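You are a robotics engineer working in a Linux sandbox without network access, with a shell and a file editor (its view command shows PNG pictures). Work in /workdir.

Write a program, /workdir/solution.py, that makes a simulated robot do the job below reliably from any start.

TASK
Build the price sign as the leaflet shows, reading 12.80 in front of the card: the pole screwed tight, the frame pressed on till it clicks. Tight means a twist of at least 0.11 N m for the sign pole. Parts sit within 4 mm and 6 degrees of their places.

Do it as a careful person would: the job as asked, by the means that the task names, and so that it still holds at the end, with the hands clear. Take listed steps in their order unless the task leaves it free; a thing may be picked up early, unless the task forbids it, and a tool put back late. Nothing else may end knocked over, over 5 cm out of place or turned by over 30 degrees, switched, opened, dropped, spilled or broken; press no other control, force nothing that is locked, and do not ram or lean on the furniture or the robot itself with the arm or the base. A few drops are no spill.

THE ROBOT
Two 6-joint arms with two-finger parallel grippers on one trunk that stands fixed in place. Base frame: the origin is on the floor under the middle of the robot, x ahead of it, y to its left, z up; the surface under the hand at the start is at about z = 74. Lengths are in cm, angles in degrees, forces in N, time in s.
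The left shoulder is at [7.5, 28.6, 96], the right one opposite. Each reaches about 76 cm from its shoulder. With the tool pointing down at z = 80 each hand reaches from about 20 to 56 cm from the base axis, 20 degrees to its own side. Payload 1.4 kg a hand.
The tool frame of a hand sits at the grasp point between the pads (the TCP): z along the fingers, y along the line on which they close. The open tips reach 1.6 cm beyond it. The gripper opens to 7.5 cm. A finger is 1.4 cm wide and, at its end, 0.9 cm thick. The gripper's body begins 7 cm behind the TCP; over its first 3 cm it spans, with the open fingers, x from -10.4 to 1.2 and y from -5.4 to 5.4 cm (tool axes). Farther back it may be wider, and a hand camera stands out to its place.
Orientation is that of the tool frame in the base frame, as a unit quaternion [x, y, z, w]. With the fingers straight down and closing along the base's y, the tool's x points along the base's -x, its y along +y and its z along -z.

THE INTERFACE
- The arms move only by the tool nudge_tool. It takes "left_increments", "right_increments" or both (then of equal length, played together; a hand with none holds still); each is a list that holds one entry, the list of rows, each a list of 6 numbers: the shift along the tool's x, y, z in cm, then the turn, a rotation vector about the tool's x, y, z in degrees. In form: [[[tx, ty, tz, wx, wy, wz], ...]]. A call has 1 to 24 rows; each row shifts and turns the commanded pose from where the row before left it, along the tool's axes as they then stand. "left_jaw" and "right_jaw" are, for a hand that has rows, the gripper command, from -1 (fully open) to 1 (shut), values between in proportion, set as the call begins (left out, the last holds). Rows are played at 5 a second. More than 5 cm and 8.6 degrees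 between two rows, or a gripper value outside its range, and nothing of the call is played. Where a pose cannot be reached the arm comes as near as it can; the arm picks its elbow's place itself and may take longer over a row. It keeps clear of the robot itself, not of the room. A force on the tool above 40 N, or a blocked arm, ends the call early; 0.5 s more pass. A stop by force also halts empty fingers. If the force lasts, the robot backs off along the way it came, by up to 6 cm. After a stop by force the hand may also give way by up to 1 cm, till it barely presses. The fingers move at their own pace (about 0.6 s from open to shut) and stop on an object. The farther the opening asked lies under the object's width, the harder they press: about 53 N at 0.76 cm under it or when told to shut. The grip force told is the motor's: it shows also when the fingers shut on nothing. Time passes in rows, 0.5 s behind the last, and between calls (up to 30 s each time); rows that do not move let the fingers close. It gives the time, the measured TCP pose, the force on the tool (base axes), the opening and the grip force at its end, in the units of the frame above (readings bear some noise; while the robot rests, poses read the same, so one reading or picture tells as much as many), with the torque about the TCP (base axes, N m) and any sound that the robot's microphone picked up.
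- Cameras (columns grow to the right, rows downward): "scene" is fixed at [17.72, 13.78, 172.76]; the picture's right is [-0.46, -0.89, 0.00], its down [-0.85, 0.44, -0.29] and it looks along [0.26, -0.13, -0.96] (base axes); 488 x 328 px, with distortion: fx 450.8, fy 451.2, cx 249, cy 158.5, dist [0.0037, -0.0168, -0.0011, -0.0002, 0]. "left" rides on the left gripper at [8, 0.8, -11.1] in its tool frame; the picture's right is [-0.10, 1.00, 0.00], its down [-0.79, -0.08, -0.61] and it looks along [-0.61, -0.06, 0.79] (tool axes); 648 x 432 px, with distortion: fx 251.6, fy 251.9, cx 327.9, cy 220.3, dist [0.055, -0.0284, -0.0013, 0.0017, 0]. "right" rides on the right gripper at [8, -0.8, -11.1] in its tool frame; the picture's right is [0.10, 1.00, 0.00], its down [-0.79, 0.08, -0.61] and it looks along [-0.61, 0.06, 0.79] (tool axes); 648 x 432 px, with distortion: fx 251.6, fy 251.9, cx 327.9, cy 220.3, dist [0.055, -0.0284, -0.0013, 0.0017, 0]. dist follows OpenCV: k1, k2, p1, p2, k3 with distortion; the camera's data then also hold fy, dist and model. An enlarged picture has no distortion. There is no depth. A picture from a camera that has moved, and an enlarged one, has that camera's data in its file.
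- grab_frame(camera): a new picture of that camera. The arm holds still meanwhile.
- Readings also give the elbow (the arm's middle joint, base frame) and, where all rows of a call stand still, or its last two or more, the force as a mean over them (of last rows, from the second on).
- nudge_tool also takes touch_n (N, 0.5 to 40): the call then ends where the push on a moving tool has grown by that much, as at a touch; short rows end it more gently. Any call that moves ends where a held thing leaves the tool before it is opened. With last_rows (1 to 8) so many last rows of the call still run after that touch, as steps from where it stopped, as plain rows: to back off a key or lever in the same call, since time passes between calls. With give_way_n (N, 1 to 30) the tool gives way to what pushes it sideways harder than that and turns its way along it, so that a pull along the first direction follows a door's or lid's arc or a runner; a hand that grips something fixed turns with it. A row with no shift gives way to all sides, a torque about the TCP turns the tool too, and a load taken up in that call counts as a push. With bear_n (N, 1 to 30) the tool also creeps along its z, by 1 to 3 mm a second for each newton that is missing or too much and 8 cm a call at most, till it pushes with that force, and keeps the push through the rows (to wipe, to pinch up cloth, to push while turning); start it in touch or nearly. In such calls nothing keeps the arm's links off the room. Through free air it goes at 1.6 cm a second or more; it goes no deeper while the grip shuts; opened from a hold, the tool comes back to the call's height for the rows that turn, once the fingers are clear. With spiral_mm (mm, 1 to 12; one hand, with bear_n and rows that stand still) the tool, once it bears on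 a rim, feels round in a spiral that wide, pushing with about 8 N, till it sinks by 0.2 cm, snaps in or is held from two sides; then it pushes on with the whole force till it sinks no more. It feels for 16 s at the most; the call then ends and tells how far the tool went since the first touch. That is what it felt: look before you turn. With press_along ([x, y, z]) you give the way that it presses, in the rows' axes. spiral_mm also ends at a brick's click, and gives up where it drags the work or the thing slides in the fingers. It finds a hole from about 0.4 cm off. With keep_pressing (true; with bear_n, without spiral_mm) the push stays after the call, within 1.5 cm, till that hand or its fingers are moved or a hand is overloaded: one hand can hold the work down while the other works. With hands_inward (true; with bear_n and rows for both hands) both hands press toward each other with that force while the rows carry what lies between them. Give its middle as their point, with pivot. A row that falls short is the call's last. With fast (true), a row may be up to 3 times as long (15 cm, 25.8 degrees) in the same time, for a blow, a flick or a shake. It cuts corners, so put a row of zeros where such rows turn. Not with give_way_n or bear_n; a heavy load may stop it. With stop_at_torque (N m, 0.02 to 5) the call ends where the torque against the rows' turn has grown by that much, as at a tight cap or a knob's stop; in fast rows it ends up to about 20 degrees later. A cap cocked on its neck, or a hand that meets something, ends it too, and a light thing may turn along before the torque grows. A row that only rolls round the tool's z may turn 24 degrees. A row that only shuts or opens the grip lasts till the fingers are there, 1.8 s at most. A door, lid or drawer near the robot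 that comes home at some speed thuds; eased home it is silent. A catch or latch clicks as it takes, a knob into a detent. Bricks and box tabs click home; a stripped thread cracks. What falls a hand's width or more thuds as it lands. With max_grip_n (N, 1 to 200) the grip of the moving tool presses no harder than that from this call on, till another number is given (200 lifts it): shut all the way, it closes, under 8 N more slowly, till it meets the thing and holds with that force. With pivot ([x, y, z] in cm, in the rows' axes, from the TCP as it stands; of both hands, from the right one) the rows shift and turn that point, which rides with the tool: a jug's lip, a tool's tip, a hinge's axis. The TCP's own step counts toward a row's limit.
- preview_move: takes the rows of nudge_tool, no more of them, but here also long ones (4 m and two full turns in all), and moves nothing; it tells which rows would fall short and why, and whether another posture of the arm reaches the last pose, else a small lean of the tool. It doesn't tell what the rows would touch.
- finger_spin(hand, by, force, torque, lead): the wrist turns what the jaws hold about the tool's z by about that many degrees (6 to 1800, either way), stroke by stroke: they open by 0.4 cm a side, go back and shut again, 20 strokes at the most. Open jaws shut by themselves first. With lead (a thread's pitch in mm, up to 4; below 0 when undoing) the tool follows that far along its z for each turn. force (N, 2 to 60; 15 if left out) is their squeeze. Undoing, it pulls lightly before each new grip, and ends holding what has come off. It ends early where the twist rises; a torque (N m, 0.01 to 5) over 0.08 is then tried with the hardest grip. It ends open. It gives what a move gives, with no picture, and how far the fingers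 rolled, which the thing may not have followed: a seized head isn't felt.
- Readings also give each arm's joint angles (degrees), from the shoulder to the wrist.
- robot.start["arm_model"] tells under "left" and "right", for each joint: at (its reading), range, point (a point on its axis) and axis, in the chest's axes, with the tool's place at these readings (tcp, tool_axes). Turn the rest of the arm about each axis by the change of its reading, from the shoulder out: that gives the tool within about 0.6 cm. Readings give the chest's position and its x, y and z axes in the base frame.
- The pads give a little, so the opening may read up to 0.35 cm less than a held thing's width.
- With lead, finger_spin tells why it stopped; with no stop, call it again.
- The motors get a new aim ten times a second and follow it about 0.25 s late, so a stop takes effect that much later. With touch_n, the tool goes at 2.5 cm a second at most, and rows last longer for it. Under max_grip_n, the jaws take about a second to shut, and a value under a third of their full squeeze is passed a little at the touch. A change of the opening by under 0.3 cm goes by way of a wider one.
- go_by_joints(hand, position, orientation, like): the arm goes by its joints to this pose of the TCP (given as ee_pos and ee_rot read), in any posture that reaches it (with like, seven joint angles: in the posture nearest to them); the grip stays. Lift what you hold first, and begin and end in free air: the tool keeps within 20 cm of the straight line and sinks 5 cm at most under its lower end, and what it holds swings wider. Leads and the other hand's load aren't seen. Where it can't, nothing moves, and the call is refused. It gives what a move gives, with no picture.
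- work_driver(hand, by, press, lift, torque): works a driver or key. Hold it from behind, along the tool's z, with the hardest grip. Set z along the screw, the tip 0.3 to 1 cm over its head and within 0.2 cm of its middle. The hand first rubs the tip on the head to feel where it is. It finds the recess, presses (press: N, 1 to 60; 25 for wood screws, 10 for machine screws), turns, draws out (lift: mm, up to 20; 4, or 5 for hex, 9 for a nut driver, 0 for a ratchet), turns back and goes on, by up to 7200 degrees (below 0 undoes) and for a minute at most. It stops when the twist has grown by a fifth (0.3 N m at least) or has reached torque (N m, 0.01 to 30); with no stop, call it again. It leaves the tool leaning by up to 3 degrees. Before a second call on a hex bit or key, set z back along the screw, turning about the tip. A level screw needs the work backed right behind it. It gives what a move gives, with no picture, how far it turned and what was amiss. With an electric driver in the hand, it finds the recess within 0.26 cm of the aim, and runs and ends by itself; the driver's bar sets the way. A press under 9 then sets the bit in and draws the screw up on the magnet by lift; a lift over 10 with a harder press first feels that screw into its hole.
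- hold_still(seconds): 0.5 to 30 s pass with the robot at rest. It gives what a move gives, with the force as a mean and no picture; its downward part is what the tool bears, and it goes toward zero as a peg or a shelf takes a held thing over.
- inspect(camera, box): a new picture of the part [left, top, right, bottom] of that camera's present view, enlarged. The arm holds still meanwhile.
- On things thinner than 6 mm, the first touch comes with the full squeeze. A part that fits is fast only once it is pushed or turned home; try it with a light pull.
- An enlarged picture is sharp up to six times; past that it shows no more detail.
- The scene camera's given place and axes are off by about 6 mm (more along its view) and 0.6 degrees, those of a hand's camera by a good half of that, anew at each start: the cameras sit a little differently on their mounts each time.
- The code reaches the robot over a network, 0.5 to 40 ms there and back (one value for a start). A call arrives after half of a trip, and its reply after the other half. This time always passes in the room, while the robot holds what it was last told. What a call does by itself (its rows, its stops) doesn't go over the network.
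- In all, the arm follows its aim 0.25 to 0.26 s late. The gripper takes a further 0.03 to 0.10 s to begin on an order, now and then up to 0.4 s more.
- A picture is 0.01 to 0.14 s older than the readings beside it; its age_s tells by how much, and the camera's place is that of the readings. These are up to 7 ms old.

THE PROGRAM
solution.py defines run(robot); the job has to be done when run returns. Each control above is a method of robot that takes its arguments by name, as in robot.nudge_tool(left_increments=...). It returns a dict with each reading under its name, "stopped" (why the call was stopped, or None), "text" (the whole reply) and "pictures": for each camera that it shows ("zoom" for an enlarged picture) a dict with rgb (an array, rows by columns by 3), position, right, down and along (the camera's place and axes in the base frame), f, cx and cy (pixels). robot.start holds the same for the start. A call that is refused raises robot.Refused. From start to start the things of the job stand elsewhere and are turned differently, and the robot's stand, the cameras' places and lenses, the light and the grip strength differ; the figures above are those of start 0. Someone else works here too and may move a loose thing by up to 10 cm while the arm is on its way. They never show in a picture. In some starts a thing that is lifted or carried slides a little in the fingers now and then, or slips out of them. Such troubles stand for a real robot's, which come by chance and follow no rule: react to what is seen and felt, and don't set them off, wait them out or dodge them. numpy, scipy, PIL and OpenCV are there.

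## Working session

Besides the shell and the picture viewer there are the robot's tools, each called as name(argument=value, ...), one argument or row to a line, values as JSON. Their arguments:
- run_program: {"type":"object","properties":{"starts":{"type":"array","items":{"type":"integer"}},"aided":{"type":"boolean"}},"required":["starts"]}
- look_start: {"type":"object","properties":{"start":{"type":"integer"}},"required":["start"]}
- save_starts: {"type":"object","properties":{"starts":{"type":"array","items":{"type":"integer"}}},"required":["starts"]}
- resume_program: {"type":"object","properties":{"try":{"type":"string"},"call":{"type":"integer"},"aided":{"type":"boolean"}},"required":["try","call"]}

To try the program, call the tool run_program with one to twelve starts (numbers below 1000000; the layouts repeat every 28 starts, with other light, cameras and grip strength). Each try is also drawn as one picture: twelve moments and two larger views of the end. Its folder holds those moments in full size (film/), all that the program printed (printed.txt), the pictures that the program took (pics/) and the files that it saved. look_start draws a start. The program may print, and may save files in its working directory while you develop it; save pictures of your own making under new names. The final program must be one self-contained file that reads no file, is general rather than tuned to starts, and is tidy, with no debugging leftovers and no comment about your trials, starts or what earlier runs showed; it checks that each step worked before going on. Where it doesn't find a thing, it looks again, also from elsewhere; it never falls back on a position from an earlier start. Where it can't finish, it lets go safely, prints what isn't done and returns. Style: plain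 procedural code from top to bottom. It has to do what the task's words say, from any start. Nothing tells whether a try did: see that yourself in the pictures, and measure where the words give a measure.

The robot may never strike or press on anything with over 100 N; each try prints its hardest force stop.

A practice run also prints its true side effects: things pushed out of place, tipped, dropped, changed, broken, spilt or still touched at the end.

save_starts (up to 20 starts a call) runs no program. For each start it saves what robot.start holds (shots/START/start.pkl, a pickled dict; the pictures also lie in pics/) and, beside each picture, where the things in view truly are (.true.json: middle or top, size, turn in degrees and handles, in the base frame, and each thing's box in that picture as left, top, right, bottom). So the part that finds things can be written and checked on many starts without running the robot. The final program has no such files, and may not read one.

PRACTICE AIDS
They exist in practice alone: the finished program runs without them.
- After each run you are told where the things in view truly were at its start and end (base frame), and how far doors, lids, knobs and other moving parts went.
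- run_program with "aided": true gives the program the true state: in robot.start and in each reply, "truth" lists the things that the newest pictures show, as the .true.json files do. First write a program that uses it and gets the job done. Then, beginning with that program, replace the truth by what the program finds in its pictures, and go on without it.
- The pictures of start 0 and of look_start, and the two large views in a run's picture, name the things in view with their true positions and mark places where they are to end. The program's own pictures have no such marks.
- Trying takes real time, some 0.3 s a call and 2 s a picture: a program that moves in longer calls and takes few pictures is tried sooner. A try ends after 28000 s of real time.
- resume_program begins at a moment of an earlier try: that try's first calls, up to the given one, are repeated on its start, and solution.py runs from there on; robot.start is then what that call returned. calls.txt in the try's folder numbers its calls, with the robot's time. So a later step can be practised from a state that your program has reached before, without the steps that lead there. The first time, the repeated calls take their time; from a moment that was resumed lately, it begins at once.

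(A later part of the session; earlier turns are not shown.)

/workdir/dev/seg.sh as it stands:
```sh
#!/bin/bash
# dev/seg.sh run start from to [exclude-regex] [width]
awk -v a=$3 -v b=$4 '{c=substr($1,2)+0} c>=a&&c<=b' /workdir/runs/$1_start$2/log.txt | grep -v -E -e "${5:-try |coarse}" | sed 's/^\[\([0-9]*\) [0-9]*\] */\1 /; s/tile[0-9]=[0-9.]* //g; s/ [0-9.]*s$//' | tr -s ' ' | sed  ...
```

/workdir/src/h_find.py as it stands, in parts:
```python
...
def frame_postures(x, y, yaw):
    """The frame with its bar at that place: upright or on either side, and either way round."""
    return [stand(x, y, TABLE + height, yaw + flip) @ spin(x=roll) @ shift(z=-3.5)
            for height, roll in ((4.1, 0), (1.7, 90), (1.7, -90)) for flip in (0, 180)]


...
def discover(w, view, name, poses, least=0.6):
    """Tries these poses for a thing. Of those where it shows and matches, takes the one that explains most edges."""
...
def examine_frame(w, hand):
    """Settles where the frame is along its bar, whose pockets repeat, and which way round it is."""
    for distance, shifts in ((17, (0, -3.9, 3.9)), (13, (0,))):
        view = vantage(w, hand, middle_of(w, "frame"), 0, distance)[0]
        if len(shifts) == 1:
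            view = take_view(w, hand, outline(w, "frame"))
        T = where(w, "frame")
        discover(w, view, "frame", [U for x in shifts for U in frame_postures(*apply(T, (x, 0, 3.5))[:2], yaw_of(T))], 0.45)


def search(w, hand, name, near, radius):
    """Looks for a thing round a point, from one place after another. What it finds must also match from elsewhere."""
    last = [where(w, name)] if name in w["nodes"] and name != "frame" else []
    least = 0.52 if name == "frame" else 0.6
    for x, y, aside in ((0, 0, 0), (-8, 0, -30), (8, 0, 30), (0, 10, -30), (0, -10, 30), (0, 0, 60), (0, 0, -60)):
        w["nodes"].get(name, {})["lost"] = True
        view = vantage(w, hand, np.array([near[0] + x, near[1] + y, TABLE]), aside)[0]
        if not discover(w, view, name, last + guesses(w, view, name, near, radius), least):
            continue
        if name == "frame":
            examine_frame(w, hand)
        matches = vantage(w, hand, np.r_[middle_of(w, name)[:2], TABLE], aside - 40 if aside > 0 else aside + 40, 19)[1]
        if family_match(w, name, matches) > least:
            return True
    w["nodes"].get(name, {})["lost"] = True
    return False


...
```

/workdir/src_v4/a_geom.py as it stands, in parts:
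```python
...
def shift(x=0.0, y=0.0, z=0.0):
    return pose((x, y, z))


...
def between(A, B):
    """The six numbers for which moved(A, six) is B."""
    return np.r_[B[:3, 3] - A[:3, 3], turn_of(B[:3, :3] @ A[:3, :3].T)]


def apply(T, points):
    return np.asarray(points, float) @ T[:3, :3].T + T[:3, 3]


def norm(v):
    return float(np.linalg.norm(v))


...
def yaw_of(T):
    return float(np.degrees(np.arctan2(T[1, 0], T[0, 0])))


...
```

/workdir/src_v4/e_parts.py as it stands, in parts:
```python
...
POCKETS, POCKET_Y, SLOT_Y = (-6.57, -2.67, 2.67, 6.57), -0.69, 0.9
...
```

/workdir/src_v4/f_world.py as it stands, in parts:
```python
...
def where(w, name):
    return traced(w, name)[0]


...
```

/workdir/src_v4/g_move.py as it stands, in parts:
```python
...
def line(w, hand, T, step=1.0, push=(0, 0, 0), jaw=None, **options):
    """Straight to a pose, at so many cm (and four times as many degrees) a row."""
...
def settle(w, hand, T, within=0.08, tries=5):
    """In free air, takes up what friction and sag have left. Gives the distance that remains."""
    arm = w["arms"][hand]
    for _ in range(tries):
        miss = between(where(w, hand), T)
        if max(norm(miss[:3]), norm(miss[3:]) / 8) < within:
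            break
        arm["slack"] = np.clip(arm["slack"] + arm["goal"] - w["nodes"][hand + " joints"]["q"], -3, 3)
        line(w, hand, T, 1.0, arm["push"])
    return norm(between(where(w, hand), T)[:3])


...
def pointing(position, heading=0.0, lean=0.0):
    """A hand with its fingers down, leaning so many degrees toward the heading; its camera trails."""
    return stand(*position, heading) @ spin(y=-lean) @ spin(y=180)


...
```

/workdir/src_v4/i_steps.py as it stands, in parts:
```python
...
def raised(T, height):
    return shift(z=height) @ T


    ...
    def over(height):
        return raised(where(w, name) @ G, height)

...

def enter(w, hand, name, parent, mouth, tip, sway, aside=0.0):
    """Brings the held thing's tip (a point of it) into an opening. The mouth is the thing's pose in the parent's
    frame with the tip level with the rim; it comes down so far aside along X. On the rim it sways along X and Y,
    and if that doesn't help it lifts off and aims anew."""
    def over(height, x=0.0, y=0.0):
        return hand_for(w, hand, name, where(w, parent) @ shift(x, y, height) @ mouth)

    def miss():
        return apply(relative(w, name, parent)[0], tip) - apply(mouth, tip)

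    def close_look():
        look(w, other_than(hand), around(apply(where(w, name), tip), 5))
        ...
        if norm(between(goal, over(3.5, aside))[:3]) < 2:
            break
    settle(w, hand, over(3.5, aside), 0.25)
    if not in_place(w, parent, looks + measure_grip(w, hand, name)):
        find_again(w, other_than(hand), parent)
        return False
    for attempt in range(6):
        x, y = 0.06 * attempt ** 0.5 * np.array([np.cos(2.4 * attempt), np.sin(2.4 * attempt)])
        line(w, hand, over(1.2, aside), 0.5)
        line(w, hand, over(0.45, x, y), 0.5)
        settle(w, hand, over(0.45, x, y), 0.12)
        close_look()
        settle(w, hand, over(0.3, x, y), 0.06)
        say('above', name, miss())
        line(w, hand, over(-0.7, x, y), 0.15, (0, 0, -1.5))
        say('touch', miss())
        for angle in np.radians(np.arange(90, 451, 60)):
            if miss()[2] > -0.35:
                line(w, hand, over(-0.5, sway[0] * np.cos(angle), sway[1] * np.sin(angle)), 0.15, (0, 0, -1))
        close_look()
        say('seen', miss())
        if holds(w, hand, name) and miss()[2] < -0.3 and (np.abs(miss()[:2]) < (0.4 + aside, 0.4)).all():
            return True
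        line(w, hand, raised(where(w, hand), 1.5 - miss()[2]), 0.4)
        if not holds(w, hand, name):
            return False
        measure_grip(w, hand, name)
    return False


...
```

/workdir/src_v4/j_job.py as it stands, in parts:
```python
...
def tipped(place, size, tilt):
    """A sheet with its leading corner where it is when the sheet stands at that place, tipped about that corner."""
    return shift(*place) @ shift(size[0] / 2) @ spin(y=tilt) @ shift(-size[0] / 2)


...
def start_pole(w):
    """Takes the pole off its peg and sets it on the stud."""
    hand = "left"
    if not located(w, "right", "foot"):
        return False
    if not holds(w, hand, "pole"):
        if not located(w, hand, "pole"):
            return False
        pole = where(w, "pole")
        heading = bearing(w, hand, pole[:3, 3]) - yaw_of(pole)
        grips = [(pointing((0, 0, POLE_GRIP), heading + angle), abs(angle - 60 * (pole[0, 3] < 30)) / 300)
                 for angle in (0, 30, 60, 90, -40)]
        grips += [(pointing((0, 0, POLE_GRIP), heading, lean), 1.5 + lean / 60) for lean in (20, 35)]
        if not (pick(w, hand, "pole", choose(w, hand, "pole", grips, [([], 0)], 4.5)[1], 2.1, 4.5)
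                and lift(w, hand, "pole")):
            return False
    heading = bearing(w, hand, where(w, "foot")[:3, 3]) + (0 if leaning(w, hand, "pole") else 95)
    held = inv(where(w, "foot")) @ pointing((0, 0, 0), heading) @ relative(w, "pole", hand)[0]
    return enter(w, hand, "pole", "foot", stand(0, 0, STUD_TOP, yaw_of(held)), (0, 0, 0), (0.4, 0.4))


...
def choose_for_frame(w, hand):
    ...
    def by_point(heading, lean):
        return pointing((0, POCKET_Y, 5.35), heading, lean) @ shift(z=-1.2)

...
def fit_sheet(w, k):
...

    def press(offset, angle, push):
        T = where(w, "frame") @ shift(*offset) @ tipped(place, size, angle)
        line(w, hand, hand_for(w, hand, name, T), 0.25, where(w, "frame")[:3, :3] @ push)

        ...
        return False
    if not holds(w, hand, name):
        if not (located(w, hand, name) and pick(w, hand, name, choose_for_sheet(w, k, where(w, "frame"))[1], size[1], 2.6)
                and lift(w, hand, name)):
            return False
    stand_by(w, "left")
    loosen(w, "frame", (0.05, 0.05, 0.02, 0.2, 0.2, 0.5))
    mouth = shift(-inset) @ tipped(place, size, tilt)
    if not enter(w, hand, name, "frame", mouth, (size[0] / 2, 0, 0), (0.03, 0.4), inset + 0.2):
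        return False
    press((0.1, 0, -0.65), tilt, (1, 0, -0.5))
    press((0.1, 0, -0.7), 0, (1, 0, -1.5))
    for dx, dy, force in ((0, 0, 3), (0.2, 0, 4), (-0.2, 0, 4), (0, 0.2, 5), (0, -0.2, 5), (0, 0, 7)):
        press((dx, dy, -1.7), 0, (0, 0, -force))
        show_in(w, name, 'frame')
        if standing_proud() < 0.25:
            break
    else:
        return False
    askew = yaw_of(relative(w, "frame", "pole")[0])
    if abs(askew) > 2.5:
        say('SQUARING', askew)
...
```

```bash
cd /workdir; dev/seg.sh 037 100 372 420 "try |coarse|obs" 130; echo; dev/seg.sh 037 106 540 665 "try |coarse|obs|in place" 130; echo;  dev/seg.sh 037 107 95 125 "try |coarse" 130
```

```text
374 GRIP tile 3 .63 [-. -. .74 .03 -.95 .06]
386 above tile 3 [.05 -.07 .31]
387 touch [.23 -.29 -.45]
390 seen [.26 -.24 -.43]
393 in frame tile 3 [-2.37 -.88 4.] [-.21 .12 -.15]
394 in frame tile 3 [-2.33 -.86 3.98] [.08 .21 -.08]
395 in frame tile 3 [-2.41 -.88 3.97] [-.03 .15 -.12]
396 in frame tile 3 [-2.35 -.77 3.95] [.02 .05 -.23]
397 in frame tile 3 [-2.41 -.86 3.99] [.15 .34 -.1]
398 in frame tile 3 [-2.37 -.82 3.9] [.14 .24 -.35]
398 STEP fit_sheet 1 False
404 GRIP tile 3 .68 [.07 -. -.11 .01 1.25 -.04]
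404 in place frame ['0.83 .88', '0.79 .80', '0.85 .89', '0.81 .79']
419 above tile 3 [-.07 -.03 .23]
420 touch [.22 .04 -1.12]

549 GRIP tile 0 .62 [.01 . .03 -.31 3.61 -.14]
564 above tile 0 [-.42 .35 1.25]
565 touch [-.54 .38 1.16]
575 REFIT board .29 .81 [-.02 -.16 . . -. .42]
575 seen [-.87 .61 1.26]
579 GRIP tile 0 .54 [.08 .01 .15 .02 .23 -.11]
594 above tile 0 [-.99 .6 1.15]
595 touch [-.7 .64 .03]
605 seen [-.87 .8 .05]
609 GRIP tile 0 .67 [.06 . -.04 .19 .42 -.1]
624 above tile 0 [.07 -.35 .23]
625 touch [.01 -.45 .06]
635 seen [-.02 -.41 .08]
639 GRIP tile 0 .67 [.09 -. .09 .06 -.73 -.02]
652 above tile 0 [.09 .09 .3]
653 touch [.32 .03 -.82]
656 seen [.3 .03 -.78]
659 in frame tile 0 [2.76 -.75 2.98] [-.45 .03 .26]
665 in frame tile 0 [2.66 -.72 3.03] [-.15 -.16 .63]
665 STEP fit_sheet 2 True
665 pick tile 4 [. . 5.2] [-.5 . -.87]

97 obs 24 l f252 foot=.83 frame=.82 board=.70 pole=.46 rack=.90 easel=.82 card=.65
100 obs 25 l f252 foot=.77 frame=.80 board=.79 pole=.33 rack=.85 easel=.89
101 obs 26 r f252 foot=.79 frame=.67 board=.83 pole=.59 rack=.83 easel=.80 card=.83
105 obs 27 l f704 foot=.64 board=.88
105 obs 28 r f925 foot=.71 frame=.85 board=.81
105 GRIP pole .74 [.36 .54 1.61 -4.29 2.94 .04]
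105 in place foot ['0.77 .77', '0.79 .79', '0.64 .64', '0.71 .71']
110 obs 29 r f1278 foot=.74 board=.81 pole=.76
111 obs 30 l f1353 foot=.76 pole=.64
112 above pole [.03 -.03 .32]
113 touch [-.09 -.01 -.9]
115 obs 31 r f1286 foot=.75 board=.81 pole=.73
116 obs 32 l f1353 foot=.69 pole=.62
116 seen [-.05 .01 -.85]
125 obs 33 l f252 foot=.82 board=.80 pole=.60 rack=.85
```

```bash
cd /workdir; python3 - <<'E'
import sys; sys.path.insert(0,'dev'); from ed import sub
sub('j_job.py','pointing((0, POCKET_Y, 5.35), heading, lean)','pointing((0, POCKET_Y, 5.5), heading, lean)')
sub('h_find.py','''        discover(w, view, "frame", [U for x in shifts for U in frame_postures(*apply(T, (x, 0, 3.5))[:2], yaw_of(T))], 0.45)''',
'''        others = [U for x in shifts for U in frame_postures(*apply(T, (x, 0, 3.5))[:2], yaw_of(T))]
        discover(w, view, "frame", [T] + others, 0.45)''')
sub('h_find.py','''if name in w["nodes"] and name != "frame" else []''','''if name in w["nodes"] else []''')
sub('g_move.py','''    """In free air, takes up what friction and sag have left. Gives the distance that remains."""
    arm = w["arms"][hand]
''','''    """Takes up what friction and sag have left, unless the hand is blocked. Gives the distance that remains."""
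    arm, slack = w["arms"][hand], w["arms"][hand]["slack"]
''')
sub('g_move.py','''    return norm(between(where(w, hand), T)[:3])
''','''    remaining = norm(between(where(w, hand), T)[:3])
    if remaining > 0.7:
        arm["slack"] = slack
    return remaining
''')
sub('i_steps.py','''def enter(w, hand, name, parent, mouth, tip, sway, aside=0.0):
    """Brings the held thing's tip (a point of it) into an opening. The mouth is the thing's pose in the parent's
    frame with the tip level with the rim; it comes down so far aside along X. On the rim it sways along X and Y,
    and if that doesn't help it lifts off and aims anew."""''','''def enter(w, hand, name, parent, mouth, tip=(0, 0, 0), sway=(0.4, 0.4), aside=0.0, gate=(1.2, 0)):
    """Brings the held thing's tip (a point of it) into an opening. The mouth is the thing's pose in the parent's
    frame with the tip level with the rim. It comes down so far aside along X, and then by the gate (height, X).
    On the rim it sways along X and Y, and if that doesn't help it lifts off and aims anew."""''')
sub('i_steps.py','''        line(w, hand, over(1.2, aside), 0.5)
''','''        settle(w, hand, over(2.2, aside), 0.2)
        line(w, hand, over(*gate), 0.5)
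''')
sub('i_steps.py','raised(where(w, hand), 1.5 - miss()[2])','raised(where(w, hand), 2.2 - miss()[2])')
sub('j_job.py',', (0, 0, 0), (0.4, 0.4))',')',2)
sub('j_job.py','''    if not enter(w, hand, name, "frame", mouth, (size[0] / 2, 0, 0), (0.03, 0.4), inset + 0.2):''','''    gate = (1.9, 0) if k == 1 else (0.8, inset + 0.2)  # past the decimal point, which follows the second tile
    if not enter(w, hand, name, "frame", mouth, (size[0] / 2, 0, 0), (0.03, 0.4), inset + 0.2, gate):''')
sub('j_job.py','''    press((0.1, 0, -0.65), tilt, (1, 0, -0.5))
    press((0.1, 0, -0.7), 0, (1, 0, -1.5))
    for dx, dy, force in ((0, 0, 3), (0.2, 0, 4), (-0.2, 0, 4), (0, 0.2, 5), (0, -0.2, 5), (0, 0, 7)):
        press((dx, dy, -1.7), 0, (0, 0, -force))''','''    press(0.65, tilt, (1.7, 0, -0.5))
    press(0.7, 0, (1.7, 0, -1.5))
    for push in ((0, 0, -3), (2.2, 0, -2), (-2.2, 0, -2), (0, 1.2, -4), (0, -1.2, -4), (0, 0, -7)):
        press(1.7, 0, push)''')
sub('j_job.py','''    def press(offset, angle, push):
        T = where(w, "frame") @ shift(*offset) @ tipped(place, size, angle)''','''    def press(depth, angle, push):
        T = where(w, "frame") @ raised(tipped(place, size, angle), -depth)''')
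E
dev/build.sh dev/hooks.py dev/run.py
```

```text
1808 solution.py
```

run_program(
  starts=[106,109,110,112,113,114,115,116,117,118,119,120],
)

```text
start 106: the program ran to its end; ended at 749 s after 614 calls; force stops 0; side effects: none; picture: runs/038_start106/film.png
truly, at the start (base frame, cm): number one tile middle [35.1, -28.7, 77.6], turned -103.0 degrees; number two tile middle [27.5, -29.6, 77.6], turned -103.0 degrees; number eight tile middle [31.0, -14.4, 77.6], turned -103.0 degrees; number zero tile middle [37.4, -18.5, 77.6], turned -103.0 degrees; rice wine card middle [46.8, -21.9, 80.5], turned -106.0 degrees; sign pole middle [33.4, 18.2, 80.4], turned -100.0 degrees; number frame middle [47.5, 14.4, 76.5], turned 115.0 degrees; number five tile middle [28.6, -24.5, 77.6], turned -103.0 degrees; number three tile middle [29.8, -19.5, 77.6], turned -103.0 degrees; number nine tile middle [36.2, -23.6, 77.6], turned -103.0 degrees; sign foot middle [38.1, 0.5, 75.6], turned -90.0 degrees; tile holder middle [32.7, -22.8, 75.0], turned -103.0 degrees; peg board middle [38.4, 17.3, 75.2], turned -100.0 degrees; card holder middle [46.9, -21.9, 75.2], turned -106.0 degrees; display hook middle [29.4, -50.1, 78.7], turned -90.0 degrees; display hook middle [29.4, -55.5, 78.7], turned -90.0 degrees
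truly, at the end (base frame, cm): number one tile middle [34.0, 8.7, 91.1], turned -89.0 degrees; number two tile middle [34.0, 4.8, 91.1], turned -89.0 degrees; number eight tile middle [34.2, -0.4, 91.1], turned -90.0 degrees; number zero tile middle [34.2, -4.3, 91.1], turned -89.0 degrees; rice wine card middle [36.0, 2.2, 94.0], turned -89.0 degrees; sign pole middle [34.8, 2.2, 81.3], turned -52.0 degrees; number frame middle [34.8, 2.2, 88.1], turned -89.0 degrees; number five tile middle [28.6, -24.5, 77.6], turned -103.0 degrees; number nine tile middle [36.2, -23.6, 77.6], turned -103.0 degrees; number three tile middle [29.7, -19.5, 77.6], turned -103.0 degrees; tile holder middle [32.7, -22.8, 75.0], turned -103.0 degrees; display hook middle [29.4, -50.1, 78.7], turned -90.0 degrees; card holder middle [46.8, -21.9, 75.2], turned -106.0 degrees; peg board middle [38.4, 17.3, 75.2], turned -100.0 degrees; display hook middle [29.4, -55.5, 78.7], turned -90.0 degrees; hook holder middle [31.4, -55.5, 76.8], turned -90.0 degrees
The sign is built.

start 109: the program ran to its end; ended at 737 s after 621 calls; force stops 0; side effects: none; picture: runs/038_start109/film.png
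truly, at the start (base frame, cm): number one tile middle [33.6, -25.7, 77.6], turned -86.0 degrees; number two tile middle [26.6, -28.9, 77.6], turned -86.0 degrees; number eight tile middle [25.4, -13.3, 77.6], turned -86.0 degrees; number zero tile middle [32.8, -15.4, 77.6], turned -86.0 degrees; rice wine card middle [48.3, -20.5, 80.5], turned -88.0 degrees; sign pole middle [29.8, 24.1, 80.4], turned -96.0 degrees; number frame middle [49.3, 21.7, 75.5], turned -101.0 degrees; number nine tile middle [33.2, -20.6, 77.6], turned -86.0 degrees; number five tile middle [26.2, -23.7, 77.6], turned -86.0 degrees; number three tile middle [25.8, -18.5, 77.6], turned -86.0 degrees; tile holder middle [29.6, -20.8, 75.0], turned -86.0 degrees; sign foot middle [38.1, 0.5, 75.6], turned -90.0 degrees; card holder middle [48.4, -20.5, 75.2], turned -88.0 degrees; peg board middle [34.8, 23.6, 75.2], turned -96.0 degrees; display hook middle [29.4, -50.1, 78.7], turned -90.0 degrees; display hook middle [29.4, -55.5, 78.7], turned -90.0 degrees
truly, at the end (base frame, cm): number one tile middle [37.4, 7.1, 91.1], turned -90.0 degrees; number two tile middle [37.4, 3.2, 91.1], turned -90.0 degrees; number eight tile middle [37.4, -2.2, 91.1], turned -90.0 degrees; number zero tile middle [37.4, -6.1, 91.1], turned -90.0 degrees; rice wine card middle [39.3, 0.6, 94.0], turned -90.0 degrees; sign pole middle [38.1, 0.5, 81.3], turned -91.0 degrees; number frame middle [38.1, 0.5, 88.1], turned -90.0 degrees; number five tile middle [26.1, -23.7, 77.6], turned -86.0 degrees; number nine tile middle [33.1, -20.6, 77.6], turned -86.0 degrees; number three tile middle [25.7, -18.5, 77.6], turned -86.0 degrees; peg board middle [34.8, 24.1, 75.2], turned -94.0 degrees; tile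 holder middle [29.5, -20.8, 75.0], turned -86.0 degrees; display hook middle [29.4, -50.1, 78.7], turned -90.0 degrees; display hook middle [29.4, -55.5, 78.7], turned -90.0 degrees; card holder middle [48.4, -20.5, 75.2], turned -88.0 degrees; hook holder middle [31.4, -55.5, 76.8], turned -90.0 degrees
The sign is built.

start 110: the program ran to its end; ended at 787 s after 637 calls; force stops 0; side effects: none; picture: runs/038_start110/film.png
truly, at the start (base frame, cm): number one tile middle [51.9, -35.5, 77.6], turned -88.0 degrees; number two tile middle [44.8, -38.3, 77.6], turned -88.0 degrees; number eight tile middle [44.2, -22.8, 77.6], turned -88.0 degrees; number zero tile middle [51.5, -25.1, 77.6], turned -88.0 degrees; rice wine card middle [60.5, -22.4, 80.5], turned -87.0 degrees; sign pole middle [50.4, 13.6, 80.4], turned -88.0 degrees; number frame middle [59.9, 14.0, 78.2], turned -88.0 degrees; folded t-shirt middle [34.0, 57.0, 77.1], turned -89.0 degrees; folded t-shirt middle [35.0, 57.4, 75.0], turned -91.0 degrees; display hook middle [39.4, -55.1, 78.7], turned -90.0 degrees; display hook middle [39.4, -60.5, 78.7], turned -90.0 degrees; hook holder middle [41.4, -60.5, 76.8], turned -90.0 degrees; display hook middle [39.4, -65.9, 78.7], turned -90.0 degrees; number five tile middle [44.6, -33.1, 77.6], turned -88.0 degrees; number three tile middle [44.4, -28.0, 77.6], turned -88.0 degrees; chalk box middle [37.6, -78.5, 79.3], turned -95.0 degrees
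truly, at the end (base frame, cm): number one tile middle [35.1, 9.9, 91.1], turned -89.0 degrees; number two tile middle [35.1, 6.0, 91.1], turned -89.0 degrees; number eight tile middle [35.2, 0.8, 91.1], turned -89.0 degrees; number zero tile middle [35.3, -3.1, 91.1], turned -89.0 degrees; rice wine card middle [37.2, 3.5, 94.0], turned -89.0 degrees; sign pole middle [35.9, 3.5, 81.3], turned -103.0 degrees; number frame middle [35.9, 3.5, 88.1], turned -89.0 degrees; number three tile middle [44.4, -28.0, 77.6], turned -88.0 degrees; number five tile middle [44.6, -33.1, 77.6], turned -88.0 degrees; number nine tile middle [51.7, -30.3, 77.6], turned -88.0 degrees; tile holder middle [48.1, -30.4, 75.0], turned -88.0 degrees; folded t-shirt middle [34.0, 57.0, 77.1], turned -89.0 degrees; folded t-shirt middle [35.0, 57.4, 75.0], turned -91.0 degrees; display hook middle [39.4, -55.1, 78.7], turned -90.0 degrees; card holder middle [61.6, -22.5, 75.2], turned -100.0 degrees; display hook middle [39.4, -60.5, 78.7], turned -90.0 degrees
The sign is built.

start 112: the program ran to its end; ended at 624 s after 488 calls; force stops 0; side effects: none; picture: runs/038_start112/film.png
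truly, at the start (base frame, cm): number one tile middle [40.9, -19.6, 77.6], turned -94.0 degrees; number two tile middle [33.6, -21.7, 77.6], turned -94.0 degrees; number eight tile middle [34.7, -6.1, 77.6], turned -94.0 degrees; number zero tile middle [41.7, -9.3, 77.6], turned -94.0 degrees; rice wine card middle [48.8, -16.7, 80.5], turned -94.0 degrees; sign pole middle [35.7, 26.3, 80.4], turned -87.0 degrees; number frame middle [50.5, 27.6, 77.0], turned 111.0 degrees; display hook middle [34.4, -55.9, 78.7], turned -90.0 degrees; display hook middle [34.4, -50.5, 78.7], turned -90.0 degrees; display hook middle [34.4, -45.1, 78.7], turned -90.0 degrees; hook holder middle [36.4, -50.5, 76.8], turned -90.0 degrees; chalk box middle [32.6, -68.5, 79.3], turned -95.0 degrees; sign foot middle [43.1, 5.5, 75.6], turned -90.0 degrees; peg board middle [40.7, 26.6, 75.2], turned -87.0 degrees; paper clip box middle [33.6, -77.5, 78.4], turned -87.0 degrees; counter rack middle [51.9, -70.5, 83.5], turned -90.0 degrees
truly, at the end (base frame, cm): number one tile middle [42.3, 12.1, 91.1], turned -90.0 degrees; number two tile middle [42.3, 8.2, 91.1], turned -90.0 degrees; number eight tile middle [42.3, 3.0, 91.1], turned -90.0 degrees; number zero tile middle [42.4, -0.9, 91.1], turned -90.0 degrees; rice wine card middle [44.3, 5.5, 94.0], turned -90.0 degrees; sign pole middle [43.0, 5.6, 81.3], turned -47.0 degrees; number frame middle [43.0, 5.6, 88.1], turned -90.0 degrees; number five tile middle [33.9, -16.5, 77.6], turned -94.0 degrees; number three tile middle [34.3, -11.3, 77.6], turned -94.0 degrees; number nine tile middle [41.3, -14.4, 77.6], turned -94.0 degrees; display hook middle [34.4, -45.1, 78.7], turned -90.0 degrees; peg board middle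 [40.6, 26.6, 75.2], turned -87.0 degrees; tile holder middle [37.7, -14.2, 75.0], turned -94.0 degrees; display hook middle [34.4, -50.5, 78.7], turned -90.0 degrees; card holder middle [48.9, -16.7, 75.2], turned -94.0 degrees; hook holder middle [36.4, -50.5, 76.8], turned -90.0 degrees
The sign is built.

start 113: the program ran to its end; ended at 858 s after 750 calls; force stops 0; side effects: none; picture: runs/038_start113/film.png
truly, at the start (base frame, cm): number one tile middle [29.7, -20.8, 77.6], turned -106.0 degrees; number two tile middle [22.1, -21.3, 77.6], turned -106.0 degrees; number eight tile middle [26.4, -6.3, 77.6], turned -106.0 degrees; number zero tile middle [32.6, -10.8, 77.6], turned -106.0 degrees; rice wine card middle [43.0, -22.3, 80.5], turned -86.0 degrees; sign pole middle [22.3, 21.7, 80.4], turned -75.0 degrees; number frame middle [36.2, 27.2, 77.0], turned 140.0 degrees; number nine tile middle [31.2, -15.8, 77.6], turned -106.0 degrees; number five tile middle [23.5, -16.3, 77.6], turned -106.0 degrees; number three tile middle [25.0, -11.3, 77.6], turned -106.0 degrees; tile holder middle [27.7, -14.8, 75.0], turned -106.0 degrees; card holder middle [43.1, -22.3, 75.2], turned -86.0 degrees; sign foot middle [33.1, 5.5, 75.6], turned -90.0 degrees; peg board middle [27.1, 23.0, 75.2], turned -75.0 degrees; display hook middle [24.4, -45.1, 78.7], turned -90.0 degrees; leaflet middle [59.4, 11.9, 87.3], turned -94.0 degrees
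truly, at the end (base frame, cm): number one tile middle [32.3, 12.1, 91.1], turned -90.0 degrees; number two tile middle [32.3, 8.2, 91.1], turned -91.0 degrees; number eight tile middle [32.3, 2.9, 91.1], turned -90.0 degrees; number zero tile middle [32.4, -1.0, 91.1], turned -90.0 degrees; rice wine card middle [33.9, 5.5, 94.0], turned -90.0 degrees; sign pole middle [33.1, 5.5, 81.3], turned -84.0 degrees; number frame middle [33.1, 5.5, 88.1], turned -90.0 degrees; number nine tile middle [31.3, -15.8, 77.6], turned -105.0 degrees; number five tile middle [23.6, -16.4, 77.6], turned -105.0 degrees; card holder middle [43.1, -22.3, 75.2], turned -87.0 degrees; tile holder middle [27.8, -14.8, 75.0], turned -105.0 degrees; number three tile middle [25.0, -11.4, 77.6], turned -105.0 degrees; display hook middle [24.4, -45.1, 78.7], turned -90.0 degrees; peg board middle [27.0, 23.0, 75.2], turned -75.0 degrees; display hook middle [24.4, -50.5, 78.7], turned -90.0 degrees; hook holder middle [26.4, -50.5, 76.8], turned -90.0 degrees
The sign is built.

start 114: the program ran to its end; ended at 718 s after 584 calls; force stops 0; side effects: none; picture: runs/038_start114/film.png
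truly, at the start (base frame, cm): number one tile middle [38.9, -19.2, 77.6], turned -75.0 degrees; number two tile middle [32.6, -23.6, 77.6], turned -75.0 degrees; number eight tile middle [28.6, -8.5, 77.6], turned -75.0 degrees; number zero tile middle [36.2, -9.1, 77.6], turned -75.0 degrees; rice wine card middle [50.9, -8.3, 80.5], turned -87.0 degrees; sign pole middle [29.3, 27.3, 80.4], turned -78.0 degrees; number frame middle [43.3, 29.9, 76.6], turned 135.0 degrees; number three tile middle [29.9, -13.5, 77.6], turned -75.0 degrees; number nine tile middle [37.6, -14.2, 77.6], turned -75.0 degrees; number five tile middle [31.3, -18.5, 77.6], turned -75.0 degrees; tile holder middle [34.1, -15.1, 75.0], turned -75.0 degrees; sign foot middle [38.1, 10.5, 75.6], turned -90.0 degrees; peg board middle [34.2, 28.4, 75.2], turned -78.0 degrees; card holder middle [51.0, -8.3, 75.2], turned -87.0 degrees; display hook middle [29.4, -40.1, 78.7], turned -90.0 degrees; leaflet middle [66.0, 17.6, 87.3], turned -88.0 degrees
truly, at the end (base frame, cm): number one tile middle [37.3, 17.0, 91.1], turned -90.0 degrees; number two tile middle [37.3, 13.1, 91.1], turned -89.0 degrees; number eight tile middle [37.5, 7.8, 91.1], turned -90.0 degrees; number zero tile middle [37.5, 3.9, 91.1], turned -89.0 degrees; rice wine card middle [39.0, 10.5, 94.0], turned -89.0 degrees; sign pole middle [38.1, 10.5, 81.3], turned -8.0 degrees; number frame middle [38.1, 10.5, 88.1], turned -89.0 degrees; number five tile middle [31.4, -18.5, 77.6], turned -75.0 degrees; number three tile middle [30.0, -13.5, 77.6], turned -75.0 degrees; number nine tile middle [37.7, -14.1, 77.6], turned -75.0 degrees; tile holder middle [34.2, -15.1, 75.0], turned -75.0 degrees; display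 hook middle [29.4, -40.1, 78.7], turned -90.0 degrees; peg board middle [34.2, 28.4, 75.2], turned -78.0 degrees; display hook middle [29.4, -45.5, 78.7], turned -90.0 degrees; hook holder middle [31.4, -45.5, 76.8], turned -90.0 degrees; card holder middle [51.0, -8.3, 75.2], turned -87.0 degrees
The sign is built.

start 115: the program ran to its end; ended at 739 s after 584 calls; force stops 0; side effects: none; picture: runs/038_start115/film.png
truly, at the start (base frame, cm): number one tile middle [42.5, -18.4, 77.6], turned -120.0 degrees; number two tile middle [34.9, -17.0, 77.6], turned -120.0 degrees; number eight tile middle [42.8, -3.5, 77.6], turned -120.0 degrees; number zero tile middle [47.7, -9.4, 77.6], turned -120.0 degrees; rice wine card middle [57.7, -16.8, 80.5], turned -100.0 degrees; sign pole middle [44.4, 27.7, 80.4], turned -91.0 degrees; number frame middle [57.0, 27.4, 78.2], turned -127.0 degrees; display hook middle [39.4, -45.5, 78.7], turned -90.0 degrees; display hook middle [39.4, -50.9, 78.7], turned -90.0 degrees; display hook middle [39.4, -40.1, 78.7], turned -90.0 degrees; sign foot middle [48.1, 10.5, 75.6], turned -90.0 degrees; hook holder middle [41.4, -45.5, 76.8], turned -90.0 degrees; number three tile middle [40.2, -8.0, 77.6], turned -120.0 degrees; chalk box middle [37.6, -63.5, 79.3], turned -95.0 degrees; number five tile middle [37.6, -12.5, 77.6], turned -120.0 degrees; peg board middle [49.4, 27.7, 75.2], turned -91.0 degrees
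truly, at the end (base frame, cm): number one tile middle [39.4, 20.7, 91.1], turned -89.0 degrees; number two tile middle [39.5, 16.8, 91.1], turned -89.0 degrees; number eight tile middle [39.5, 11.5, 91.1], turned -89.0 degrees; number zero tile middle [39.6, 7.6, 91.1], turned -89.0 degrees; rice wine card middle [40.9, 14.2, 94.0], turned -89.0 degrees; sign pole middle [40.2, 14.2, 81.3], turned -16.0 degrees; number frame middle [40.2, 14.2, 88.1], turned -89.0 degrees; number five tile middle [37.5, -12.5, 77.6], turned -121.0 degrees; number three tile middle [40.1, -8.1, 77.6], turned -121.0 degrees; number nine tile middle [45.0, -14.0, 77.6], turned -121.0 degrees; tile holder middle [41.9, -12.1, 75.0], turned -121.0 degrees; display hook middle [39.4, -40.1, 78.7], turned -90.0 degrees; folded t-shirt middle [34.0, 72.0, 77.1], turned -89.0 degrees; folded t-shirt middle [35.0, 72.4, 75.0], turned -91.0 degrees; display hook middle [39.4, -45.5, 78.7], turned -90.0 degrees; card holder middle [57.8, -16.8, 75.2], turned -100.0 degrees
The sign is built.

start 116: the program ran to its end; ended at 758 s after 640 calls; force stops 0; side effects: none; picture: runs/038_start116/film.png
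truly, at the start (base frame, cm): number one tile middle [42.3, -19.8, 77.6], turned -84.0 degrees; number two tile middle [35.4, -23.2, 77.6], turned -84.0 degrees; number eight tile middle [33.8, -7.7, 77.6], turned -84.0 degrees; number zero tile middle [41.2, -9.5, 77.6], turned -84.0 degrees; rice wine card middle [48.9, -14.2, 80.5], turned -89.0 degrees; sign pole middle [30.4, 31.8, 80.4], turned -96.0 degrees; number frame middle [39.8, 30.8, 78.2], turned -96.0 degrees; sign foot middle [38.1, 10.5, 75.6], turned -90.0 degrees; display hook middle [29.4, -45.5, 78.7], turned -90.0 degrees; display hook middle [29.4, -50.9, 78.7], turned -90.0 degrees; display hook middle [29.4, -40.1, 78.7], turned -90.0 degrees; hook holder middle [31.4, -45.5, 76.8], turned -90.0 degrees; chalk box middle [27.6, -63.5, 79.3], turned -95.0 degrees; peg board middle [35.3, 31.3, 75.2], turned -96.0 degrees; number three tile middle [34.3, -12.8, 77.6], turned -84.0 degrees; number nine tile middle [41.7, -14.7, 77.6], turned -84.0 degrees
truly, at the end (base frame, cm): number one tile middle [37.3, 17.1, 91.1], turned -91.0 degrees; number two tile middle [37.3, 13.2, 91.1], turned -90.0 degrees; number eight tile middle [37.3, 8.0, 91.1], turned -90.0 degrees; number zero tile middle [37.2, 4.0, 91.1], turned -90.0 degrees; rice wine card middle [38.7, 10.5, 94.0], turned -90.0 degrees; sign pole middle [38.0, 10.6, 81.3], turned -35.0 degrees; number frame middle [38.0, 10.6, 88.1], turned -90.0 degrees; number five tile middle [34.9, -18.0, 77.6], turned -84.0 degrees; number three tile middle [34.3, -12.9, 77.6], turned -84.0 degrees; number nine tile middle [41.8, -14.7, 77.6], turned -84.0 degrees; tile holder middle [38.2, -15.1, 75.0], turned -84.0 degrees; peg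 board middle [35.3, 31.3, 75.2], turned -96.0 degrees; display hook middle [29.4, -40.1, 78.7], turned -90.0 degrees; display hook middle [29.4, -45.5, 78.7], turned -90.0 degrees; card holder middle [49.0, -14.2, 75.2], turned -89.0 degrees; hook holder middle [31.4, -45.5, 76.8], turned -90.0 degrees
The sign is built.

start 117: the program ran to its end; ended at 962 s after 598 calls; force stops 0; side effects: none; picture: runs/038_start117/film.png
truly, at the start (base frame, cm): number one tile middle [32.6, -18.6, 77.6], turned -94.0 degrees; number two tile middle [25.3, -20.7, 77.6], turned -94.0 degrees; number eight tile middle [26.4, -5.2, 77.6], turned -94.0 degrees; number zero tile middle [33.4, -8.2, 77.6], turned -94.0 degrees; rice wine card middle [42.5, -12.9, 80.5], turned -103.0 degrees; sign pole middle [24.3, 28.0, 80.4], turned -124.0 degrees; number frame middle [32.1, 22.6, 78.2], turned -125.0 degrees; sign foot middle [33.1, 5.5, 75.6], turned -90.0 degrees; number nine tile middle [33.0, -13.4, 77.6], turned -94.0 degrees; leaflet middle [61.7, -36.5, 87.3], turned -90.0 degrees; display hook middle [24.4, -45.1, 78.7], turned -90.0 degrees; card holder middle [42.6, -12.9, 75.2], turned -103.0 degrees; peg board middle [28.4, 25.2, 75.2], turned -124.0 degrees; number five tile middle [25.6, -15.5, 77.6], turned -94.0 degrees; number three tile middle [26.0, -10.3, 77.6], turned -94.0 degrees; tile holder middle [29.4, -13.2, 75.0], turned -94.0 degrees
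truly, at the end (base frame, cm): number one tile middle [32.6, -18.6, 77.6], turned -94.0 degrees; number two tile middle [25.3, -20.7, 77.6], turned -94.0 degrees; number eight tile middle [26.4, -5.2, 77.6], turned -94.0 degrees; number zero tile middle [33.4, -8.2, 77.6], turned -94.0 degrees; rice wine card middle [42.5, -12.9, 80.5], turned -103.0 degrees; sign pole middle [33.1, 5.6, 81.3], turned -119.0 degrees; number frame middle [37.2, 19.4, 76.1], turned -125.0 degrees; number five tile middle [25.6, -15.5, 77.6], turned -94.0 degrees; number nine tile middle [33.0, -13.4, 77.6], turned -94.0 degrees; display hook middle [24.4, -45.1, 78.7], turned -90.0 degrees; peg board middle [28.4, 25.2, 75.2], turned -125.0 degrees; number three tile middle [26.0, -10.3, 77.6], turned -94.0 degrees; tile holder middle [29.4, -13.2, 75.0], turned -94.0 degrees; card holder middle [42.6, -12.9, 75.2], turned -103.0 degrees; display hook middle [24.4, -50.5, 78.7], turned -90.0 degrees; hook holder middle [26.4, -50.5, 76.8], turned -90.0 degrees
Not done: frame, tile 1, tile 2, tile 8, tile 0, card, final check

start 118: the program ran to its end; ended at 722 s after 563 calls; force stops 0; side effects: none; picture: runs/038_start118/film.png
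truly, at the start (base frame, cm): number one tile middle [53.3, -18.8, 77.6], turned -94.0 degrees; number two tile middle [45.9, -20.8, 77.6], turned -94.0 degrees; number eight tile middle [47.1, -5.2, 77.6], turned -94.0 degrees; number zero tile middle [54.1, -8.4, 77.6], turned -94.0 degrees; rice wine card middle [62.7, -12.8, 80.5], turned -84.0 degrees; sign pole middle [41.8, 24.7, 80.4], turned -103.0 degrees; number frame middle [57.4, 20.4, 76.4], turned -170.0 degrees; display hook middle [44.4, -45.1, 78.7], turned -90.0 degrees; display hook middle [44.4, -50.5, 78.7], turned -90.0 degrees; folded t-shirt middle [39.0, 67.0, 77.1], turned -89.0 degrees; display hook middle [44.4, -55.9, 78.7], turned -90.0 degrees; hook holder middle [46.4, -50.5, 76.8], turned -90.0 degrees; folded t-shirt middle [40.0, 67.4, 75.0], turned -91.0 degrees; chalk box middle [42.6, -68.5, 79.3], turned -95.0 degrees; peg board middle [46.7, 23.6, 75.2], turned -103.0 degrees; paper clip box middle [43.6, -77.5, 78.4], turned -87.0 degrees
truly, at the end (base frame, cm): number one tile middle [36.9, 12.2, 91.1], turned -89.0 degrees; number two tile middle [37.0, 8.4, 91.1], turned -90.0 degrees; number eight tile middle [37.1, 3.0, 91.1], turned -89.0 degrees; number zero tile middle [37.2, -0.8, 91.1], turned -90.0 degrees; rice wine card middle [38.9, 5.8, 94.0], turned -89.0 degrees; sign pole middle [37.8, 5.7, 81.3], turned 3.0 degrees; number frame middle [37.8, 5.7, 88.1], turned -89.0 degrees; number five tile middle [46.3, -15.6, 77.6], turned -94.0 degrees; number three tile middle [46.7, -10.4, 77.6], turned -94.0 degrees; display hook middle [44.4, -45.1, 78.7], turned -90.0 degrees; peg board middle [46.8, 23.6, 75.2], turned -103.0 degrees; tile holder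 middle [50.1, -13.3, 75.0], turned -94.0 degrees; number nine tile middle [53.7, -13.6, 77.6], turned -94.0 degrees; display hook middle [44.4, -50.5, 78.7], turned -90.0 degrees; folded t-shirt middle [39.0, 67.0, 77.1], turned -89.0 degrees; hook holder middle [46.4, -50.5, 76.8], turned -90.0 degrees
The sign is built.

start 119: the program ran to its end; ended at 732 s after 586 calls; force stops 0; side effects: none; picture: runs/038_start119/film.png
truly, at the start (base frame, cm): number one tile middle [47.3, -31.1, 77.6], turned -109.0 degrees; number two tile middle [39.6, -31.2, 77.6], turned -109.0 degrees; number eight tile middle [44.6, -16.5, 77.6], turned -109.0 degrees; number zero tile middle [50.6, -21.2, 77.6], turned -109.0 degrees; rice wine card middle [60.4, -15.7, 80.5], turned -85.0 degrees; sign pole middle [38.7, 18.4, 80.4], turned -92.0 degrees; number frame middle [51.2, 17.9, 78.2], turned -10.0 degrees; display hook middle [39.4, -55.5, 78.7], turned -90.0 degrees; display hook middle [39.4, -60.9, 78.7], turned -90.0 degrees; display hook middle [39.4, -50.1, 78.7], turned -90.0 degrees; hook holder middle [41.4, -55.5, 76.8], turned -90.0 degrees; chalk box middle [37.6, -73.5, 79.3], turned -95.0 degrees; folded t-shirt middle [34.0, 62.0, 77.1], turned -89.0 degrees; paper clip box middle [38.6, -82.5, 78.4], turned -87.0 degrees; folded t-shirt middle [35.0, 62.4, 75.0], turned -91.0 degrees; number five tile middle [41.3, -26.3, 77.6], turned -109.0 degrees
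truly, at the end (base frame, cm): number one tile middle [37.6, 10.8, 91.1], turned -89.0 degrees; number two tile middle [37.6, 6.9, 91.1], turned -89.0 degrees; number eight tile middle [37.7, 1.7, 91.1], turned -89.0 degrees; number zero tile middle [37.8, -2.2, 91.1], turned -89.0 degrees; rice wine card middle [39.3, 4.4, 94.0], turned -89.0 degrees; sign pole middle [38.4, 4.3, 81.3], turned -16.0 degrees; number frame middle [38.4, 4.3, 88.1], turned -89.0 degrees; number five tile middle [41.3, -26.3, 77.6], turned -109.0 degrees; number three tile middle [43.0, -21.4, 77.6], turned -109.0 degrees; number nine tile middle [49.0, -26.2, 77.6], turned -109.0 degrees; tile holder middle [45.6, -25.0, 75.0], turned -109.0 degrees; display hook middle [39.4, -50.1, 78.7], turned -90.0 degrees; peg board middle [43.7, 18.2, 75.2], turned -92.0 degrees; folded t-shirt middle [34.0, 62.0, 77.1], turned -89.0 degrees; display hook middle [39.4, -55.5, 78.7], turned -90.0 degrees; folded t-shirt middle [35.0, 62.4, 75.0], turned -91.0 degrees
The sign is built.

start 120: the program ran to its end; ended at 835 s after 700 calls; force stops 1, the hardest at 40 N; side effects: none; picture: runs/038_start120/film.png
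truly, at the start (base frame, cm): number one tile middle [38.8, -30.8, 77.6], turned -98.0 degrees; number two tile middle [31.3, -32.4, 77.6], turned -98.0 degrees; number eight tile middle [33.5, -16.9, 77.6], turned -98.0 degrees; number zero tile middle [40.2, -20.5, 77.6], turned -98.0 degrees; rice wine card middle [49.0, -26.6, 80.5], turned -94.0 degrees; sign pole middle [33.8, 16.9, 80.4], turned -112.0 degrees; number frame middle [45.3, 10.6, 78.2], turned -43.0 degrees; number five tile middle [32.0, -27.2, 77.6], turned -98.0 degrees; number three tile middle [32.7, -22.1, 77.6], turned -98.0 degrees; number nine tile middle [39.5, -25.6, 77.6], turned -98.0 degrees; tile holder middle [36.0, -25.2, 75.0], turned -98.0 degrees; sign foot middle [38.1, -4.5, 75.6], turned -90.0 degrees; peg board middle [38.5, 15.0, 75.2], turned -112.0 degrees; card holder middle [49.0, -26.6, 75.2], turned -94.0 degrees; display hook middle [29.4, -55.1, 78.7], turned -90.0 degrees; display hook middle [29.4, -60.5, 78.7], turned -90.0 degrees
truly, at the end (base frame, cm): number one tile middle [33.5, 5.9, 91.1], turned -90.0 degrees; number two tile middle [33.5, 2.0, 91.1], turned -90.0 degrees; number eight tile middle [33.6, -3.2, 91.1], turned -90.0 degrees; number zero tile middle [33.6, -7.1, 91.1], turned -90.0 degrees; rice wine card middle [35.5, -0.6, 94.0], turned -89.0 degrees; sign pole middle [34.3, -0.6, 81.3], turned -39.0 degrees; number frame middle [34.3, -0.6, 88.1], turned -89.0 degrees; number five tile middle [32.0, -27.2, 77.6], turned -98.0 degrees; number three tile middle [32.7, -22.1, 77.6], turned -98.0 degrees; number nine tile middle [39.5, -25.6, 77.6], turned -98.0 degrees; tile holder middle [35.9, -25.2, 75.0], turned -98.0 degrees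; display hook middle [29.4, -55.1, 78.7], turned -90.0 degrees; card holder middle [49.1, -26.6, 75.2], turned -94.0 degrees; peg board middle [38.1, 14.4, 75.2], turned -114.0 degrees; folded t-shirt middle [24.0, 57.0, 77.1], turned -89.0 degrees; display hook middle [29.4, -60.5, 78.7], turned -90.0 degrees
The sign is built.
```

```bash
cd /workdir; python3 dev/ev.py 038 | cut -c1-600
```

```text
106 | spot -4 2; @100 grip pole 0.64 -0.0 -0.0 2.5 -2.2 -1.3 0.0; tw 0.47; @494 s3:FAIL; @580 grip card 0.82 0.1 -0.0 0.2 0.1 7.5 -0.1
109 | tw 0.51; @204 refit board 0.73 0.1 0.5 -0.0 0.0 0.0 1.8; @204 pressframe:FAIL; @369 s0 x2; @615 s4 x2
110 | spot -12 8; tw 0.40; @204 FIND AGAIN frame frame; @217 pressframe:FAIL; @239 nudge_tool {} | STOP stopped in row 8 (left hand): the held thing left; @239 DROPPED frame {'left': 0.0, 'right': 7.51} [49.02 6.71 84.61]; @239 pressframe:FAIL; @239 FIND AGAIN frame frame; @242 refit board 0.78 -0.5 0.2 0.0 -0.0 0.0 0.7; @470 s1 x2; @600 refit easel 0.68 0.7 0.2 0.0 0.0 0.0 -6.6
112 | tw 0.46
113 | tw 0.42; @191 screwpole x2; @499 s1:FAIL x4; @554 grip tile 3 0.66 -0.0 0.0 0.7 -0.0 -0.0 0.1; @580 s1 x2
114 | tw 0.53; @578 s4 x2
115 | spot -8 4; tw 0.57; @470 grip tile 4 0.56 -0.0 0.0 0.0 0.2 -0.6 -0.0; @578 s4 x2
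116 | tw 0.47; @428 grip tile 4 0.57 -0.1 -0.0 0.1 0.1 1.0 -0.0; @457 grip tile 4 0.55 -0.0 0.0 0.0 -0.1 0.3 0.0; @535 s3 x4; @634 s4 x2
117 | tw 0.41; @190 DROPPED frame {'left': 0.45, 'right': 7.5} [32.3 23.52 79.66]; @190 pressframe:FAIL; @190 FIND AGAIN frame frame; @211 FIND AGAIN frame frame; @292 pressframe:FAIL; @292 FIND AGAIN frame frame; @373 pressframe:FAIL; @373 FIND AGAIN frame frame; @435 FIND AGAIN frame frame; @516 pressframe:FAIL; @516 FIND AGAIN frame frame; @597 pressframe:FAIL
118 | spot -16 0; tw 0.46
119 | spot -10 4; tw 0.45; @273 grip tile 6 0.75 0.0 0.0 0.6 0.2 1.5 -0.7; @439 s2 x2; @553 grip card 0.84 0.1 -0.0 0.1 -0.0 4.4 -0.0; @580 s4 x2
120 | spot -4 4; tw 0.48; @211 screwpole x2; @230 DROPPED frame {'left': 0.47, 'right': 7.51} [45.71 9.27 78.99]; @230 pressframe:FAIL; @230 FIND AGAIN frame frame; @264 nudge_tool {'max_grip_n': 200} | STOP stopped in row 1 (left hand): th; @278 refit board 0.75 -0.4 -0.5 0.0 -0.0 0.0 -2.3; @278 pressframe:FAIL; @521 s2:FAIL; @606 s3:FAIL
```

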